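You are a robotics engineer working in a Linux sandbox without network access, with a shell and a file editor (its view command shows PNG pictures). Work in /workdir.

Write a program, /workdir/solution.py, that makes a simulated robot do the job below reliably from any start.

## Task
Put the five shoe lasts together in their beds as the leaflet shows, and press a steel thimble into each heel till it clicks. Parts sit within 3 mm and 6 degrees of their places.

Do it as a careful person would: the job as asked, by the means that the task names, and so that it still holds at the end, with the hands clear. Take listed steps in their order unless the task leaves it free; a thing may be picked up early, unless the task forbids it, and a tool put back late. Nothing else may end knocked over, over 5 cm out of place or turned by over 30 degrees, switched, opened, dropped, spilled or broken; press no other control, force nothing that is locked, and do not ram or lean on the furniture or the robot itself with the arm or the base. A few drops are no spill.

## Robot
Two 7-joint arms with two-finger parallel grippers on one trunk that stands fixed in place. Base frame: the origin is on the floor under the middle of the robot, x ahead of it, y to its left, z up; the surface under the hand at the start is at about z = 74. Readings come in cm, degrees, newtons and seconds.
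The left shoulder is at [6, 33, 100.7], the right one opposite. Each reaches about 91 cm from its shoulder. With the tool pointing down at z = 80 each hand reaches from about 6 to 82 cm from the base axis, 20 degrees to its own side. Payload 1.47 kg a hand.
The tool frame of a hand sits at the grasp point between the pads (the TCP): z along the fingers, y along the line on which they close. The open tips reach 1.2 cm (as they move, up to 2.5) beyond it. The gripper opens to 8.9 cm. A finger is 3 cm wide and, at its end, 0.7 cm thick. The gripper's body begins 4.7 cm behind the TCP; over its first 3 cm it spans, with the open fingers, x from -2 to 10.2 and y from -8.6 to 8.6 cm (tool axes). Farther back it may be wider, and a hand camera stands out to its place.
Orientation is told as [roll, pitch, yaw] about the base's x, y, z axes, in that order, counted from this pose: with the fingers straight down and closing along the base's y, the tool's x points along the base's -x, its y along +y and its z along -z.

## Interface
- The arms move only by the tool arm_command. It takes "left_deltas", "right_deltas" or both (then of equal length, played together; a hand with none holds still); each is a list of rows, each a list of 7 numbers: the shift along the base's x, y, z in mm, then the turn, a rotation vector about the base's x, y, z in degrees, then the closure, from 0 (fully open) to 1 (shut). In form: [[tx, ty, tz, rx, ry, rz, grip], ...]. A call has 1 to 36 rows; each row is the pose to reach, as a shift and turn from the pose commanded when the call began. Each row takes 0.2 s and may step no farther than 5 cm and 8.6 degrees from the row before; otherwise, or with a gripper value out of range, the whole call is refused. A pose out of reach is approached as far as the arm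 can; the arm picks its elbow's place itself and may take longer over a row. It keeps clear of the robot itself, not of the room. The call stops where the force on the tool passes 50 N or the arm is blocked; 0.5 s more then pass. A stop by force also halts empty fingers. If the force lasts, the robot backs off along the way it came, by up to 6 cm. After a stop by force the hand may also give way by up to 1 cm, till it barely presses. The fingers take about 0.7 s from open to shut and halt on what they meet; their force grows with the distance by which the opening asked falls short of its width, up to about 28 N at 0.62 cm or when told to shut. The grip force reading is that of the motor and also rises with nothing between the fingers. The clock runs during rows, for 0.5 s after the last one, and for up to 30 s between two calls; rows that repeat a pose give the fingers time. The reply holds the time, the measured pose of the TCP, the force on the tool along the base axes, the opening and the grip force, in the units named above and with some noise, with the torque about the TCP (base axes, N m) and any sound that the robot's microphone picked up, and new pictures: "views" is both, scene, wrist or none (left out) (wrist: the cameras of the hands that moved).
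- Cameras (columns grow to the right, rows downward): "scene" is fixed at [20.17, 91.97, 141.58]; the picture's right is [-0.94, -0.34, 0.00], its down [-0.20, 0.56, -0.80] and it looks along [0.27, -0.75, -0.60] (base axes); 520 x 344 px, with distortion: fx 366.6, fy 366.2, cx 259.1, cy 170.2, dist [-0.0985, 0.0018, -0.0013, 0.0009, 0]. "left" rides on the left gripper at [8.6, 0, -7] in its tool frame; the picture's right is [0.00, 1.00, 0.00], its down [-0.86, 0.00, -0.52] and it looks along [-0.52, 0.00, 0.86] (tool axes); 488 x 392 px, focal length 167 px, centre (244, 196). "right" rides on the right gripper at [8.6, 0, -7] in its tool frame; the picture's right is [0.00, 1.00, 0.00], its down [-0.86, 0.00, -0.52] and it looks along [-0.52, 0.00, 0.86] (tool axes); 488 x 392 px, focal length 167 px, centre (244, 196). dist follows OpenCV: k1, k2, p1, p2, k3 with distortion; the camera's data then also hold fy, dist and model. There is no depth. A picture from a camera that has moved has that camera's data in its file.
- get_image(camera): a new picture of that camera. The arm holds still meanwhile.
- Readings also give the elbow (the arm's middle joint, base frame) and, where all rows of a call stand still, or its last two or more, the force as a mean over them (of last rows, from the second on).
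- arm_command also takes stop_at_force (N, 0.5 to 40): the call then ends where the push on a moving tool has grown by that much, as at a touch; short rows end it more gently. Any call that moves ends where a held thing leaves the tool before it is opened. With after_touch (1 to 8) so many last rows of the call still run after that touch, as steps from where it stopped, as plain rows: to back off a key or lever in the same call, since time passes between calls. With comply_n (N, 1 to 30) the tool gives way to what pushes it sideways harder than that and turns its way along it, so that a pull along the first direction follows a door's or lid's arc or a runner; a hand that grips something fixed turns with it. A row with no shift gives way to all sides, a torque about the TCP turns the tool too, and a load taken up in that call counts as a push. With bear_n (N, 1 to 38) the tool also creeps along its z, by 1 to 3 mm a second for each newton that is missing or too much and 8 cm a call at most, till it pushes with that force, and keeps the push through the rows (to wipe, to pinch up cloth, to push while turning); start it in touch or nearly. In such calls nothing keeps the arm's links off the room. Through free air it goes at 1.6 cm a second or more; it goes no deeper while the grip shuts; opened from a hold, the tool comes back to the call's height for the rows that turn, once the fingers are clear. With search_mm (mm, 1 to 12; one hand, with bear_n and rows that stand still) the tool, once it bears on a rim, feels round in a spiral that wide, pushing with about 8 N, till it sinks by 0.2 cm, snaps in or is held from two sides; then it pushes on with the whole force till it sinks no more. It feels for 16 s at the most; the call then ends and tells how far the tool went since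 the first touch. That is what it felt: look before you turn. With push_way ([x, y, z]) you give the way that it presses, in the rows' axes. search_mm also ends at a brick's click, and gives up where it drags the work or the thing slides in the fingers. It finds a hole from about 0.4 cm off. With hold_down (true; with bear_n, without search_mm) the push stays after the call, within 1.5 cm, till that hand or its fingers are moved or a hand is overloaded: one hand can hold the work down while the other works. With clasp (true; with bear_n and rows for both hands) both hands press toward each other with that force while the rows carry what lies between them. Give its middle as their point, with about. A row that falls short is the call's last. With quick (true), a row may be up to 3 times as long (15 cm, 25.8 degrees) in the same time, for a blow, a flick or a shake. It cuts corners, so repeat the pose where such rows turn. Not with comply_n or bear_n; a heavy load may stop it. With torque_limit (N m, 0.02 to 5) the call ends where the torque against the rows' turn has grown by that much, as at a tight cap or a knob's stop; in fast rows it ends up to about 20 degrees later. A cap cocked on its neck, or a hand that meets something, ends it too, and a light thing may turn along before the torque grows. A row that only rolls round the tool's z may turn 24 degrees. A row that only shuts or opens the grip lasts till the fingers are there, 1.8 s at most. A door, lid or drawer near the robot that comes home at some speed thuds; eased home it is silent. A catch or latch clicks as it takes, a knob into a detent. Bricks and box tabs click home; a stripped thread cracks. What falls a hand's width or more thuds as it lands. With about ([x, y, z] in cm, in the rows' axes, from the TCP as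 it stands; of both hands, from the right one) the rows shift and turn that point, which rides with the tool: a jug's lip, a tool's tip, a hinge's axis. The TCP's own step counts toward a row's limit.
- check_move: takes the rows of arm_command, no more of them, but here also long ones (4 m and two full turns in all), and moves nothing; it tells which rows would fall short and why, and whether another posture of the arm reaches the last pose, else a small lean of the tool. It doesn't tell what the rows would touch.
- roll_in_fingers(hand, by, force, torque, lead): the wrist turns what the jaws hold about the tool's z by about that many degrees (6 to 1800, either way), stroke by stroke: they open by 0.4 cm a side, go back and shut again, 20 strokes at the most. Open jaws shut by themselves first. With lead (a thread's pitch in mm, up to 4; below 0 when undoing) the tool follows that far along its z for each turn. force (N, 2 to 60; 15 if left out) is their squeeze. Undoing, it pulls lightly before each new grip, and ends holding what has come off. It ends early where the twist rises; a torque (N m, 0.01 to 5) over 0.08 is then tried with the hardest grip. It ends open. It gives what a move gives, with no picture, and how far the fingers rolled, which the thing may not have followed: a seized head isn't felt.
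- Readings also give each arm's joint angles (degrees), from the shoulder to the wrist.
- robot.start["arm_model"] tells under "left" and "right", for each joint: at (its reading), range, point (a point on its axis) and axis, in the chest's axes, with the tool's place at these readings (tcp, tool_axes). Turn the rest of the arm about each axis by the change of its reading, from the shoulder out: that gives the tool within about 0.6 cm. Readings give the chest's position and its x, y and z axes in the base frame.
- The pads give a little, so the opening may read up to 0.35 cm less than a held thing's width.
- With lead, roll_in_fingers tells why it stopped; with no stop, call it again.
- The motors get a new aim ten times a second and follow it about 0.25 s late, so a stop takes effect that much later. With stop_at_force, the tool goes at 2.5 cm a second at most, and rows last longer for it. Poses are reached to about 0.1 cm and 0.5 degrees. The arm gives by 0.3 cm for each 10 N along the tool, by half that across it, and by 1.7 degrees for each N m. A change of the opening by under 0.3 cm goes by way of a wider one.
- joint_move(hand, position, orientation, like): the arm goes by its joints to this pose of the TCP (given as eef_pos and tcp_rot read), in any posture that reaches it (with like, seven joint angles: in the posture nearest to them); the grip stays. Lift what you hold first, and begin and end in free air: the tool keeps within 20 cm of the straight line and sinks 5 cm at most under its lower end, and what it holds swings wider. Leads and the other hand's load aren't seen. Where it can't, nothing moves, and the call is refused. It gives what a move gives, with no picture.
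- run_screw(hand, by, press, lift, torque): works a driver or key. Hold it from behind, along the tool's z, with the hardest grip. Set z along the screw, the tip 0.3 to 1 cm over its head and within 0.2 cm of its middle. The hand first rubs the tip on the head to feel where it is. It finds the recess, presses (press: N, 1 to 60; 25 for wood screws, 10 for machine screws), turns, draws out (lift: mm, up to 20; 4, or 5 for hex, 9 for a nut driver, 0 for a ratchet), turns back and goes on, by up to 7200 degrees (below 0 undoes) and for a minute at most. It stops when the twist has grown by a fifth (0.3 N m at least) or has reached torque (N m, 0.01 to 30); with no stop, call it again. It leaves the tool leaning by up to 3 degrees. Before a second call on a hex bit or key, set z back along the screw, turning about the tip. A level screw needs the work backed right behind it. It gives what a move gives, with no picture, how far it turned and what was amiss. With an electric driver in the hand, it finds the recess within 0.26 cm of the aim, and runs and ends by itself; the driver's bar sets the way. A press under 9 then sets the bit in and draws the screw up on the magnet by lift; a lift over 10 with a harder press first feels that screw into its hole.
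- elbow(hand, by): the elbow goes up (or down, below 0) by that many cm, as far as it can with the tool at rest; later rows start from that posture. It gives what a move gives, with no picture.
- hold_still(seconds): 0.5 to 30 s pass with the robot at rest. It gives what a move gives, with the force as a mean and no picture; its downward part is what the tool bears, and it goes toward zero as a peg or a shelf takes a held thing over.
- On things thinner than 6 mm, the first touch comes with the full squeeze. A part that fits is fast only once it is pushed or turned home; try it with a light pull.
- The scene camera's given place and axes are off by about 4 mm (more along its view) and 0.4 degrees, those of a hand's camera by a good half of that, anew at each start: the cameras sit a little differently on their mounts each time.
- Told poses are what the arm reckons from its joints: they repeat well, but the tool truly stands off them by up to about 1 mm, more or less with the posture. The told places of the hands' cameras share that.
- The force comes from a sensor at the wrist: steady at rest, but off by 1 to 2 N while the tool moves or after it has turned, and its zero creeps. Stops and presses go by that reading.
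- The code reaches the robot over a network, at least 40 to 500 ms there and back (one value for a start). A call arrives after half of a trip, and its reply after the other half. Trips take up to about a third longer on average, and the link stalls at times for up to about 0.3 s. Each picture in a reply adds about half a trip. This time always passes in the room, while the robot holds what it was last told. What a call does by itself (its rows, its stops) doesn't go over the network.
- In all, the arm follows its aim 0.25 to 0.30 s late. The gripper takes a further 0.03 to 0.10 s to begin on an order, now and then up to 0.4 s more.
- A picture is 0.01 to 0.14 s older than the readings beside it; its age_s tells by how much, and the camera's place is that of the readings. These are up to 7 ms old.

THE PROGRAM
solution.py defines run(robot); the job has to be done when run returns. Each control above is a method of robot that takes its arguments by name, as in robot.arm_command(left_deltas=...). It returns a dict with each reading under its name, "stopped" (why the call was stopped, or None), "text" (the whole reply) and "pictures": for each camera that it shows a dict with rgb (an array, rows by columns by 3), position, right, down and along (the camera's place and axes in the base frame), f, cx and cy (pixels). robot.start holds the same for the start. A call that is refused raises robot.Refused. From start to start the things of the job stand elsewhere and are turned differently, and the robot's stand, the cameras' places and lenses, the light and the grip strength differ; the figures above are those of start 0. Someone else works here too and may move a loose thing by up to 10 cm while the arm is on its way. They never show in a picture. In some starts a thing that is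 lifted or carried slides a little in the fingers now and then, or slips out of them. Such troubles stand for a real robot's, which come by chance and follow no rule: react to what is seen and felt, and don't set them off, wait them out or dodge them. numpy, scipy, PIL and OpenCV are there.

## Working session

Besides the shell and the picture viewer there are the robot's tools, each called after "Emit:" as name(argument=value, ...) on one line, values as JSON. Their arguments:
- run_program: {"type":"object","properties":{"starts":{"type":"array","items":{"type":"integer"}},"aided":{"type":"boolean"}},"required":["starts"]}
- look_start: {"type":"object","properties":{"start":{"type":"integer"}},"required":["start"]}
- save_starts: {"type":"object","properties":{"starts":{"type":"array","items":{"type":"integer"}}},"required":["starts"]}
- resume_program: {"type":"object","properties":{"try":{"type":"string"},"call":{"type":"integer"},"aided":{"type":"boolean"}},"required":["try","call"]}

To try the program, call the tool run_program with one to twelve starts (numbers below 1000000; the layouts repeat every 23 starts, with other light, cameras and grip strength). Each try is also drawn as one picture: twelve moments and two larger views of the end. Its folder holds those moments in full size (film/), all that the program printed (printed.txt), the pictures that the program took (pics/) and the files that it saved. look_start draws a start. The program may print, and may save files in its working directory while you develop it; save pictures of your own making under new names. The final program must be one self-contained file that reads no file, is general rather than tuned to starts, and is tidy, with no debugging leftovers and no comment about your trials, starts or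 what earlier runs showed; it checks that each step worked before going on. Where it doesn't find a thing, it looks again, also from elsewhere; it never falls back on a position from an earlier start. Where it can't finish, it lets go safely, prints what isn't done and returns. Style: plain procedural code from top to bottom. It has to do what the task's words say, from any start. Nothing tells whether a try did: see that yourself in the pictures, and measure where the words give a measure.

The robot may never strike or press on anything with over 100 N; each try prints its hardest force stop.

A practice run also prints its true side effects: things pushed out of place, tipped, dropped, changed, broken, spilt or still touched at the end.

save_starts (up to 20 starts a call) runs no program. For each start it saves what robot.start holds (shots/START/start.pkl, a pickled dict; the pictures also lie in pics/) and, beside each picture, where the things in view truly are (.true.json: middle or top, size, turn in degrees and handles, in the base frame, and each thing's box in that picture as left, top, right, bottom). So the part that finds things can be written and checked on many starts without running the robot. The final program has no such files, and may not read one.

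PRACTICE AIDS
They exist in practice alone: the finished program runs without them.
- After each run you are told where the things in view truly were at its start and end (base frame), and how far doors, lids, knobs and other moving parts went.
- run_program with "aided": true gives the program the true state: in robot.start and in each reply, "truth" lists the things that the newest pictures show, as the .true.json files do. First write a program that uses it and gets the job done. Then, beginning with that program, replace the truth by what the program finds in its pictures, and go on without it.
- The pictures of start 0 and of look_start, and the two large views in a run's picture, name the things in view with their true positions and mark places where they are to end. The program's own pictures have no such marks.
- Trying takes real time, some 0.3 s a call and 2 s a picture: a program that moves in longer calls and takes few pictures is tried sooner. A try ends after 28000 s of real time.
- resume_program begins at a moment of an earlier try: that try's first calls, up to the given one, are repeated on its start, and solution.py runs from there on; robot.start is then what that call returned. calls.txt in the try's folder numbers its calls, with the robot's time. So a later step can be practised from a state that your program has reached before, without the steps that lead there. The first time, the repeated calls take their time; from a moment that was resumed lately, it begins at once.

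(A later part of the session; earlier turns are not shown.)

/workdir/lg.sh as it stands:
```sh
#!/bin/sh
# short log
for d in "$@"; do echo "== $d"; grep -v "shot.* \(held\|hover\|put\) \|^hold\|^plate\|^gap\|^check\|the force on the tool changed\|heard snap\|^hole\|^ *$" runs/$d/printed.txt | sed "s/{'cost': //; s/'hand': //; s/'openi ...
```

```bash
cd /workdir && sed -i 's/\\|^hole/\\|^hole\\|^seat\\|^press 8/' lg.sh && ./lg.sh 019_start0 | cut -c1-130 | awk '/^lead/{n++; if(n>3) next} !/^lead/{n=0} {print}' | head -120; ./lg.sh 019_start5 | cut -c1-140 | tail -50
```

```text
== 019_start0
thimble 1.2650256 0.73 [0.73 0.5 ] [42.12 15.89 75.5 ] [0. 0. 1.]
thimble 1.1763433 0.61 [0.61 0.54] [37.33 -6.09 75.5 ] [0. 0. 1.]
thimble 1.0533133 0.64 [0.64 0.49] [39.22 32.22 75.5 ] [0. 0. 1.]
thimble 1.0236785 0.47 [0.36 0.47] [38.66 -1.58 74.72] [-1.   -0.05  0.08]
thimble 0.9811082 0.64 [0.64 0.53] [40.18 26.29 75.5 ] [0. 0. 1.]
plan orange forepart 1.39, 'left', 8.5, 5.3,  [ 0.16 -0.06 -0.98] [-0.93  0.32 -0.17]
PICK FAILED None
   [71] shot 28 found orange forepart est-true [-0.02 -0.06 -0.01] yaw 162.0/162 tilt 0.0/0 [64.1, 49.5, 76.7]
plan orange forepart 3.76, 'left', 8.5, 5.3,  [-0.17  0.05 -0.98] [ 0.94 -0.3  -0.17]
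lead [0. 0. 0.] [0.12 0.01 0.05] 0.1
plan green forepart 3.94, 'left', 8.36, 5.16,  [-0. -0. -1.] [ 0.53 -0.85  0.  ]
   [99] shot 39 found green forepart est-true [-0.03  0.06  0.  ] yaw -51.3/-51 tilt 0.0/0 [45.5, 39.9, 76.7]
plan green forepart 3.94, 'left', 8.36, 5.16,  [-0. -0. -1.] [ 0.63 -0.78  0.  ]
lead [0. 0. 0.] [ 0.05 -0.03  0.1 ] 0.16
plan yellow forepart 8.14, 'left', 7.02, 5.02,  [ 0.04 -0.17 -0.98] [ 0.25 -0.95  0.17]
lead [0. 0. 0.] [ 0.08 -0.06  0.04] 0.07
plan red forepart 2.79, 'left', 7.58, 5.58,  [ 0.17  0.03 -0.98] [0.97 0.19 0.17]
lead [0. 0. 0.] [0.02 0.03 0.09] 0.03
plan blue forepart 8.98, 'left', 8.64, 5.44,  [-0. -0. -1.] [ 0.2  -0.98  0.  ]
lead [0. 0. 0.] [ 0.05 -0.04  0.21] 0.15
plan orange heel 15.61, 'right', 7.55, 4.35,  [ 0.12  0.32 -0.94] [-0.34 -0.88 -0.34]
lead [0. 0. 0.] [0.09 0.07 0.02] 0.03
plan green heel 4.17, 'right', 7.43, 4.23,  [-0.15 -0.09 -0.98] [ 0.84  0.51 -0.17]
lead [0. 0. 0.] [-0.1  -0.06 -0.03] 0.1
plan yellow heel 4.24, 'right', 7.32, 4.12,  [-0.17  0.02 -0.98] [ 0.98 -0.12 -0.17]
lead [0. 0. 0.] [-0.01 -0.61 -0.37] -0.25
plan red heel 6.43, 'right', 7.78, 4.58,  [-0.17  0.02 -0.98] [ 0.98 -0.11 -0.17]
lead [0. 0. 0.] [-0.12  0.01  3.71] 3.73
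lead [0. 0. 0.] [-0.15 -0.01  1.9 ] 1.94
lead [0.2 0.  0. ] [ 0.17 -0.09  0.16] 0.18
   shot 102 found red forepart lost
   shot 102 found red heel lost
   shot 118 found red forepart lost
   shot 118 found red heel lost
   shot 121 found red forepart lost
   shot 121 found red heel lost
   shot 124 found red forepart lost
   shot 124 found red heel lost
   [328] shot 127 found red forepart est-true [0.14 0.07 0.17] yaw -4.3/-2 tilt 0.0/4 [63.2, -11.9, 78.2]
   [328] shot 127 found red heel est-true [-0.1  -0.24 -0.15] yaw 166.3/-2 tilt 65.0/2 [55.1, -11.5, 78.1]
plan red forepart 10.5, 'right', 6.78, 5.58,  [-0.17  0.01 -0.98] [ 0.98 -0.07 -0.17]
ROUTE 0.16 [ 62.78 -11.91  81.3 ] [ 62.1  -11.93  85.47]
lead [0. 0. 0.] [ 0.14 -0.35  5.19] 3.11
lead [0. 0. 0.] [ 0.55 -0.51  2.91] 1.71
lead [0.25 0.   0.  ] [ 0.71 -0.09  1.85] 1.34
staging inf None
   [422] shot 166 found red forepart est-true [ 0.06 -0.23  0.07] yaw -5.1/-6 tilt 0.0/4 [63.3, -12.0, 78.3]
plan red forepart 9.86, 'right', 7.58, 5.58,  [-0.17  0.02 -0.98] [ 0.98 -0.09 -0.17]
ROUTE 0.29 [ 62.83 -12.03  81.29] [ 62.1  -11.99  85.39]
  [431] stop: [[62.08, -11.88, 92.26]] (right hand): the held thing left the tool; the commanded pose is now the measured
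LOST red forepart [ 62.08 -11.92  92.36]
   [438] shot 172 found red forepart est-true [-0.05 -0.02 -0.01] yaw 3.0/3 tilt 0.0/0 [67.1, -10.5, 78.4]
plan red forepart 18.51, 'right', 8.78, 5.58,  [-0.17 -0.01 -0.98] [ 0.98  0.05 -0.17]
lead [0. 0. 0.] [ 0.35 -0.17  4.69] 2.84
lead [0. 0. 0.] [ 0.54 -0.32  3.18] 1.9
lead [0.25 0.   0.  ] [1.14 0.27 1.1 ] 1.2
staging inf None
   [532] shot 211 found red forepart est-true [-0.01 -0.09 -0.09] yaw 3.9/3 tilt 8.7/8 [63.5, -12.1, 78.4]
plan red forepart 10.5, 'right', 6.78, 5.58,  [ 0.01 -0.15 -0.99] [1.   0.06 0.  ]
lead [0. 0. 0.] [ 0.48 -0.3   2.85] 1.73
lead [0. 0. 0.] [ 0.58 -0.44  2.9 ] 1.72
lead [0.25 0.   0.  ] [ 0.73 -0.21  2.12] 1.83
staging inf None
   [625] shot 250 found red forepart est-true [ 0.04  0.02 -0.14] yaw -6.0/-7 tilt 5.4/4 [63.5, -12.0, 78.3]
plan red forepart 11.1, 'right', 6.78, 5.58,  [-0.18 -0.06 -0.98] [ 0.98 -0.12 -0.17]
ROUTE 0.34 [ 63.   -11.9   80.96] [ 62.03 -11.76  85.12]
lead [0. 0. 0.] [ 0.67  0.22 -0.47] 0.32
lead [0. 0. 0.] [ 0.39 -0.06  0.15] 0.37
lead [0.25 0.   0.  ] [ 0.52 -0.21  0.63] 0.75
staging 5.34 (array([ 52.57, -27.14,  74.  ]), array([0., 0., 1.]))
ROUTE 0.16 [ 62.04 -12.11  80.95] [ 55.93 -27.25  84.02]
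   [709] shot 283 staged red forepart est-true [0.03 0.01 0.01] yaw 0.3/0 tilt 0.0/0 [56.9, -27.2, 76.7]
   [716] shot 286 found red forepart est-true [-0.77  0.66  2.18] yaw 27.1/0 tilt 82.4/0 [56.9, -27.2, 76.7]
plan red forepart 45.66, 'right', 7.94, 4.74,  [-0.32  0.48 -0.82] [-0.11 -0.88 -0.47]
   [727] shot 290 found red forepart est-true [ 0.   -0.02 -0.01] yaw 0.3/0 tilt 0.0/0 [56.9, -27.2, 76.7]
plan red forepart 5.41, 'right', 8.78, 5.58,  [ 0. -0. -1.] [ 1.    0.01 -0.  ]
lead [0. 0. 0.] [0.39 0.06 2.62] 1.66
lead [0. 0. 0.] [ 0.55 -0.02  1.74] 1.31
lead [0.25 0.   0.  ] [ 0.59 -0.1   1.59] 1.41
staging inf None
   [821] shot 329 found red forepart est-true [ 0.16 -0.17  0.1 ] yaw 0.5/-1 tilt 0.0/5 [63.9, -11.9, 78.3]
plan red forepart 8.89, 'right', 7.58, 5.58,  [-0.17 -0.   -0.98] [ 0.98  0.01 -0.17]
lead [0. 0. 0.] [ 0.07 -0.05  0.09] 0.09
plan red heel 17.66, 'left', 6.58, 4.58,  [ 0.62 -0.04 -0.79] [-0.78  0.14 -0.61]
   [852] shot 340 found red heel est-true [-0.01 -0.08  0.01] yaw 0.1/0 tilt 0.9/0 [54.5, -11.7, 78.0]
plan blue heel 4.04, 'right', 7.67, 4.47,  [-0. -0. -1.] [ 0.15 -0.99  0.  ]
lead [0. 0. 0.] [-0.59  0.19 -0.26] -0.16
plan thimble 0.0, 'left', 4.8, 1.6,  [ 0.  0. -1.] [-0.71 -0.71  0.  ]
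lead [0. 0. 0.] [-0.02 -0.04 -1.06] -1.06
plan thimble 0.0, 'left', 4.8, 1.6,  [ 0.  0. -1.] [-0.26 -0.97  0.  ]
lead [0. 0. 0.] [-0.05  0.03 -1.1 ] -1.1
plan thimble 0.0, 'left', 4.8, 1.6,  [ 0.  0. -1.] [-0.26 -0.97  0.  ]
lead [0. 0. 0.] [ 0.    0.04 -1.13] -1.13
plan thimble 37.87, 'right', 3.6, 1.6,  [ 0.61  0.03 -0.79] [-0.79 -0.04 -0.62]
REFUSED joint_move it found no way there; nothing moved
ends [0.63 0.48]
staging 16.98 (array([ 54.1 , -23.09,  74.  ]), array([0., 0., 1.]))
   [958] shot 370 staged thimble est-true [-0.06  0.08  0.  ] yaw 90.0/103 tilt 0.0/0 [54.0, -23.2, 75.4]
plan thimble 0.0, 'left', 4.8, 1.6,  [ 0.  0. -1.] [-1.  0.  0.]
lead [0. 0. 0.] [ 0.01  0.   -1.15] -1.15
plan thimble 0.01, 'right', 4.8, 1.6,  [ 0.  0. -1.] [0.5  0.87 0.  ]
lead [0. 0. 0.] [-0.02  0.04 -1.08] -1.09
All five lasts are together, with their thimbles.
{'joint_move': (121, 226), 'arm_command': (513, 918), 'get_image': (387, 323)}
RESULT [] [1, 2, 2, 1, 9, 1, 1, 1, 1, 2, 1, 1, 1, 2, 1]
lead [0. 0. 0.] [0.05 0.04 0.02] 0.0
plan blue heel 4.07, 'right', 7.67, 4.47,  [-0.  0. -1.] [0.36 0.93 0.  ]
lead [0. 0. 0.] [-0.05 -0.06 -0.  ] -0.01
plan thimble 0.0, 'left', 4.8, 1.6,  [ 0.  0. -1.] [-0.71 -0.71  0.  ]
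lead [0. 0. 0.] [-0.01  0.03 -1.1 ] -1.1
plan thimble 0.0, 'left', 4.8, 1.6,  [ 0.  0. -1.] [ 0.87 -0.5   0.  ]
lead [0. 0. 0.] [-0.01 -0.05 -1.07] -1.07
plan thimble 9.88, 'left', 4.8, 1.6,  [ 0.33 -0.09 -0.94] [ 0.91 -0.24  0.34]
lead [0. 0. 0.] [ 0.04  0.04 -1.09] -1.09
plan thimble 79.5, 'right', 4.6, 1.4, 'square': 'False', 'direct': 'False'} [ 0.71 -0.01 -0.71] [ 0.71 -0.01  0.71]
ends [0.58 0.57]
staging 49.46 (array([ 52.05, -13.5 ,  74.6 ]), array([0.  , 1.  , 0.08]))
REFUSED joint_move it found no way there; nothing moved
REFUSED joint_move it found no way there; nothing moved
REFUSED joint_move it found no way there; nothing moved
ends [0.11 0.13]
thimble 0.7213651 0.4 [0.4  0.34] [ 70.34 -10.69  76.42] [1.   0.04 0.08]
plan thimble 0.0, 'left', 4.8, 1.6,  [ 0.  0. -1.] [ 0.97 -0.26  0.  ]
lead [0. 0. 0.] [ 0.03  0.03 -1.14] -1.14
plan thimble 126.91, 'right', 2.6, 1.4, 'square': 'False', 'direct': 'False'} [ 0.15  0.53 -0.84] [ 0.99 -0.06  0.15]
ends [0.41 0.41]
plan thimble 122.74, 'right', 2.6, 1.4, 'square': 'False', 'direct': 'False'} [ 0.14  0.53 -0.84] [ 0.99 -0.02  0.15]
ends [0.38 0.39]
plan thimble 118.73, 'right', 2.8, 1.6, 'square': 'False', 'direct': 'False'} [ 0.3   0.41 -0.86] [ 0.95 -0.05  0.31]
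ends [0.36 0.38]
plan thimble 123.9, 'right', 2.6, 1.4, 'square': 'False', 'direct': 'False'} [ 0.14  0.53 -0.84] [ 0.99 -0.02  0.15]
ends [0.41 0.45]
plan thimble 128.23, 'right', 2.6, 1.4, 'square': 'False', 'direct': 'False'} [ 0.18  0.52 -0.84] [ 0.98 -0.1   0.15]
ends [0.48 0.43]
plan thimble 125.73, 'right', 2.6, 1.4, 'square': 'False', 'direct': 'False'} [ 0.19  0.52 -0.84] [ 0.98 -0.13  0.15]
ends [0.49 0.45]
plan thimble 121.63, 'right', 2.8, 1.6, 'square': 'False', 'direct': 'False'} [ 0.14  0.53 -0.84] [ 0.99 -0.02  0.15]
ends [0.52 0.52]
plan thimble 117.52, 'right', 2.6, 1.4, 'square': 'False', 'direct': 'False'} [ 0.31  0.41 -0.86] [ 0.95 -0.06  0.31]
ends [0.49 0.5 ]
plan thimble 118.58, 'right', 4.8, 1.6, 'square': 'False', 'direct': 'False'} [ 0.33  0.39 -0.86] [ 0.94 -0.12  0.31]
ends [0.49 0.49]
plan thimble 116.93, 'right', 2.6, 1.4, 'square': 'False', 'direct': 'False'} [ 0.12  0.42 -0.9 ] [0.99 0.05 0.16]
ends [0.49 0.55]
plan thimble 118.93, 'right', 4.8, 1.6, 'square': 'False', 'direct': 'False'} [ 0.34  0.38 -0.86] [ 0.94 -0.14  0.31]
ends [0.51 0.48]
PICK FAILED None
thimble 0.6095291 0.43 [0.43 0.42] [ 72.85 -10.73  76.42] [ 0.99 -0.08  0.08]
plan thimble 120.74, 'right', 2.8, 1.6, 'square': 'False', 'direct': 'False'} [-0.05  0.43 -0.9 ] [ 0.96 -0.22 -0.16]
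ends [0.33 0.52]
plan thimble 124.71, 'right', 2.6, 1.4, 'square': 'False', 'direct': 'False'} [ 0.49  0.47 -0.73] [-0.87  0.25 -0.42]
ends [0.28 0.43]
Not done: no thimble has clicked into the red heel
{'joint_move': (108, 223), 'arm_command': (246, 539), 'get_image': (173, 179)}
RESULT ['no thimble has clicked into the red heel'] [1, 1, 1, 1, 2, 1, 2, 2, 1, 1, 1, 1, 1, 1, 14]
```

```bash
cd /workdir && f=runs/019_start0/printed.txt; sed -n '6,10p' $f | cut -c1-150; grep -A62 -m1 "plan yellow heel" $f | cut -c1-150 | head -56; grep -A16 -m1 "plan blue heel" $f | cut -c1-150
```

```text
plan orange forepart {'cost': 1.39, 'hand': 'left', 'opening': 8.5, 'width': 5.3, 'square': 'True', 'direct': 'True'} [ 0.16 -0.06 -0.98] [-0.93  0.32
check orange forepart 0.93 [-0.02  0.02  0.01]
   [57] shot 24 hover orange forepart est-true [-0.04 -0.06 -0.01] yaw 160.9/161 tilt 0.0/0 [64.1, 49.5, 76.7]
gap 5.32 3.52
  [62] stop: [[64.58, 49.2, 79.65]] in row 6 (left hand): the force on the tool changed by as much as was asked; the c
plan yellow heel {'cost': 4.24, 'hand': 'right', 'opening': 7.32, 'width': 4.12, 'square': 'True', 'direct': 'True'} [-0.17  0.02 -0.98] [ 0.98 -0.12 
check yellow heel 0.93 [ 0.04 -0.    0.01]
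   [221] shot 83 hover yellow heel est-true [ 0.05 -0.04  0.02] yaw 173.3/173 tilt 0.0/0 [64.8, -33.2, 76.8]
gap 4.16 4.16
hold 0.95 [ 0.04 -0.05 -0.06] [0.41 1.37 1.06] 4.16
   [226] shot 85 held yellow heel est-true [ 0.04 -0.07  0.04] yaw 172.4/173 tilt 1.2/0 [64.9, -33.1, 79.3]
hold 0.84 [ 0.04  0.01 -0.02] [-0.12 -0.05 -0.26] 4.16
   [230] shot 86 held yellow heel est-true [-0.04 -0.04  0.05] yaw 0.6/1 tilt 0.2/1 [54.1, 18.0, 84.9]
plate [0.02 0.02 0.  ] 27
hold 0.83 [-0.03  0.   -0.  ] [-0.28  0.76 -0.16] 4.16
   [232] shot 87 held yellow heel est-true [-0.09 -0.03  0.03] yaw 1.3/1 tilt 0.9/1 [53.9, 17.8, 84.0]
hold 0.78 [-0.06 -0.1   0.28] [3.93 2.64 7.5 ] 4.11
   [235] shot 88 held yellow heel est-true [ 0.07 -0.01 -0.24] yaw -6.6/2 tilt 3.7/0 [54.2, 17.7, 78.0]
lead [0. 0. 0.] [-0.01 -0.61 -0.37] -0.25
plate [ 0.    0.02 -0.01] 5
seat yellow heel 1 1.0 [ 0.14 -0.16  0.01] [0.   0.   0.55]
   [238] shot 89 put yellow heel est-true [-0.    0.03  0.01] yaw 0.7/1 tilt 0.0/0 [54.2, 17.7, 78.0]
plan red heel {'cost': 6.43, 'hand': 'right', 'opening': 7.78, 'width': 4.58, 'square': 'True', 'direct': 'True'} [-0.17  0.02 -0.98] [ 0.98 -0.11 -0.
check red heel 0.85 [-0.02 -0.01  0.01]
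   [241] shot 90 hover red heel est-true [-0.01 -0.11  0.02] yaw 173.4/173 tilt 0.0/0 [53.8, -24.2, 76.8]
gap 4.6 4.6
hold 0.96 [ 0.08 -0.02 -0.06] [0.4  1.21 0.53] 4.6
   [246] shot 92 held red heel est-true [ 0.02 -0.06  0.13] yaw 173.0/173 tilt 1.1/0 [53.9, -24.2, 79.2]
hold 0.74 [0.05 0.02 0.01] [-0.39 -0.72 -0.55] 4.6
   [249] shot 93 held red heel est-true [-0.09 -0.03  0.  ] yaw 0.8/1 tilt 0.6/1 [54.7, -11.6, 84.9]
plate [ 0. -0.  0.] 31
hold 0.75 [ 0. -0. -0.] [-0.05 -0.02  0.05] 4.6
   [251] shot 94 held red heel est-true [-0.03  0.01  0.02] yaw -0.7/-1 tilt 0.2/1 [54.6, -11.5, 84.0]
  [252] stop: [[55.19, -11.6, 82.2]] in row 19 (right hand): the force on the tool changed by as much as was asked; the
hold 0.86 [-0.02 -0.   -0.01] [0.08 0.37 0.15] 4.6
   [253] shot 95 held red heel est-true [-0.05 -0.01  0.04] yaw -0.8/-1 tilt 0.4/1 [54.8, -11.5, 81.7]
lead [0. 0. 0.] [-0.12  0.01  3.71] 3.73
hold 0.73 [0.02 0.   0.01] [ 0.03 -0.32  0.02] 4.6
   [256] shot 96 held red heel est-true [-0.07 -0.01  0.  ] yaw -0.9/-1 tilt 0.3/1 [54.7, -11.5, 84.0]
  [257] stop: [[55.19, -11.61, 80.4]] in row 25 (right hand): the force on the tool changed by as much as was asked; the
hold 0.87 [-0.03  0.   -0.02] [0.09 0.69 0.06] 4.6
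   [258] shot 97 held red heel est-true [-0.05  0.07  0.05] yaw -0.8/-1 tilt 0.9/1 [54.8, -11.6, 79.9]
lead [0. 0. 0.] [-0.15 -0.01  1.9 ] 1.94
  [260] stop: [[55.53, -11.63, 78.73]] in row 35 (right hand): the force on the tool changed by as much as was asked; the
hold 0.97 [0.06 0.02 0.07] [0.71 0.07 0.57] 4.55
   [261] shot 98 held red heel est-true [-0.05 -0.02 -0.01] yaw -2.0/-2 tilt 0.9/2 [55.1, -11.5, 78.2]
lead [0.2 0.  0. ] [ 0.17 -0.09  0.16] 0.18
plate [0.01 0.02 0.  ] 21
seat red heel 1 0.91 [0.48 0.19 0.  ] [-0.   0.  -1.6]
   shot 99 put red heel lost
seat blue forepart 3 0.84 [ 0.02  0.06 -0.15] [-0.15 -0.35  0.36]
seat red forepart 3 0.85 [ 0.68 -0.13  0.27] [-1.24 -1.84 -1.24]
   shot 102 found red forepart lost
   shot 102 found red heel lost
   shot 118 found red forepart lost
   shot 118 found red heel lost
seat blue forepart 3 0.92 [ 0.04  0.04 -0.16] [-0.48 -0.3   0.36]
seat orange heel 3 0.99 [ 0.02  0.02 -0.05] [-0.26  1.12  1.7 ]
   shot 121 found red forepart lost
   shot 121 found red heel lost
   shot 124 found red forepart lost
plan blue heel {'cost': 4.04, 'hand': 'right', 'opening': 7.67, 'width': 4.47, 'square': 'True', 'direct': 'True'} [-0. -0. -1.] [ 0.15 -0.99  0.  ]
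check blue heel 0.94 [0.02 0.01 0.  ]
   [856] shot 341 hover blue heel est-true [ 0.02 -0.06  0.02] yaw -81.1/-81 tilt 0.0/0 [67.4, -21.8, 76.8]
gap 4.49 4.49
hold 0.94 [ 0.03  0.03 -0.02] [-0.27 -0.18  0.82] 4.49
   [861] shot 343 held blue heel est-true [ 0.1  -0.08  0.02] yaw -81.8/-82 tilt 0.4/0 [67.3, -21.8, 79.3]
hold 0.84 [-0.05  0.    0.03] [-0.04  0.54 -0.03] 4.49
   [865] shot 344 held blue heel est-true [0.04 0.03 0.02] yaw 0.2/0 tilt 0.4/0 [54.4, -4.4, 85.0]
plate [-0.01 -0.    0.  ] 5
hold 0.82 [ 0. -0. -0.] [ 0.04 -0.08  0.03] 4.49
   [867] shot 345 held blue heel est-true [-0.02  0.01  0.07] yaw 1.2/1 tilt 0.1/0 [54.2, -4.4, 83.9]
  [868] stop: [[55.17, -4.37, 78.23]] in row 35 (right hand): the force on the tool changed by as much as was asked; the
hold 0.88 [-0.54 -0.01  0.22] [-0.16 -1.66 -1.8 ] 4.49
   [869] shot 346 held blue heel est-true [-0.48 -0.02 -0.18] yaw 3.0/1 tilt 1.8/0 [54.4, -4.3, 78.0]
lead [0. 0. 0.] [-0.59  0.19 -0.26] -0.16
plate [0. 0. 0.] 0
seat blue heel 1 0.84 [-0.04 -0.02  0.  ] [ 0.   -0.    0.67]
```

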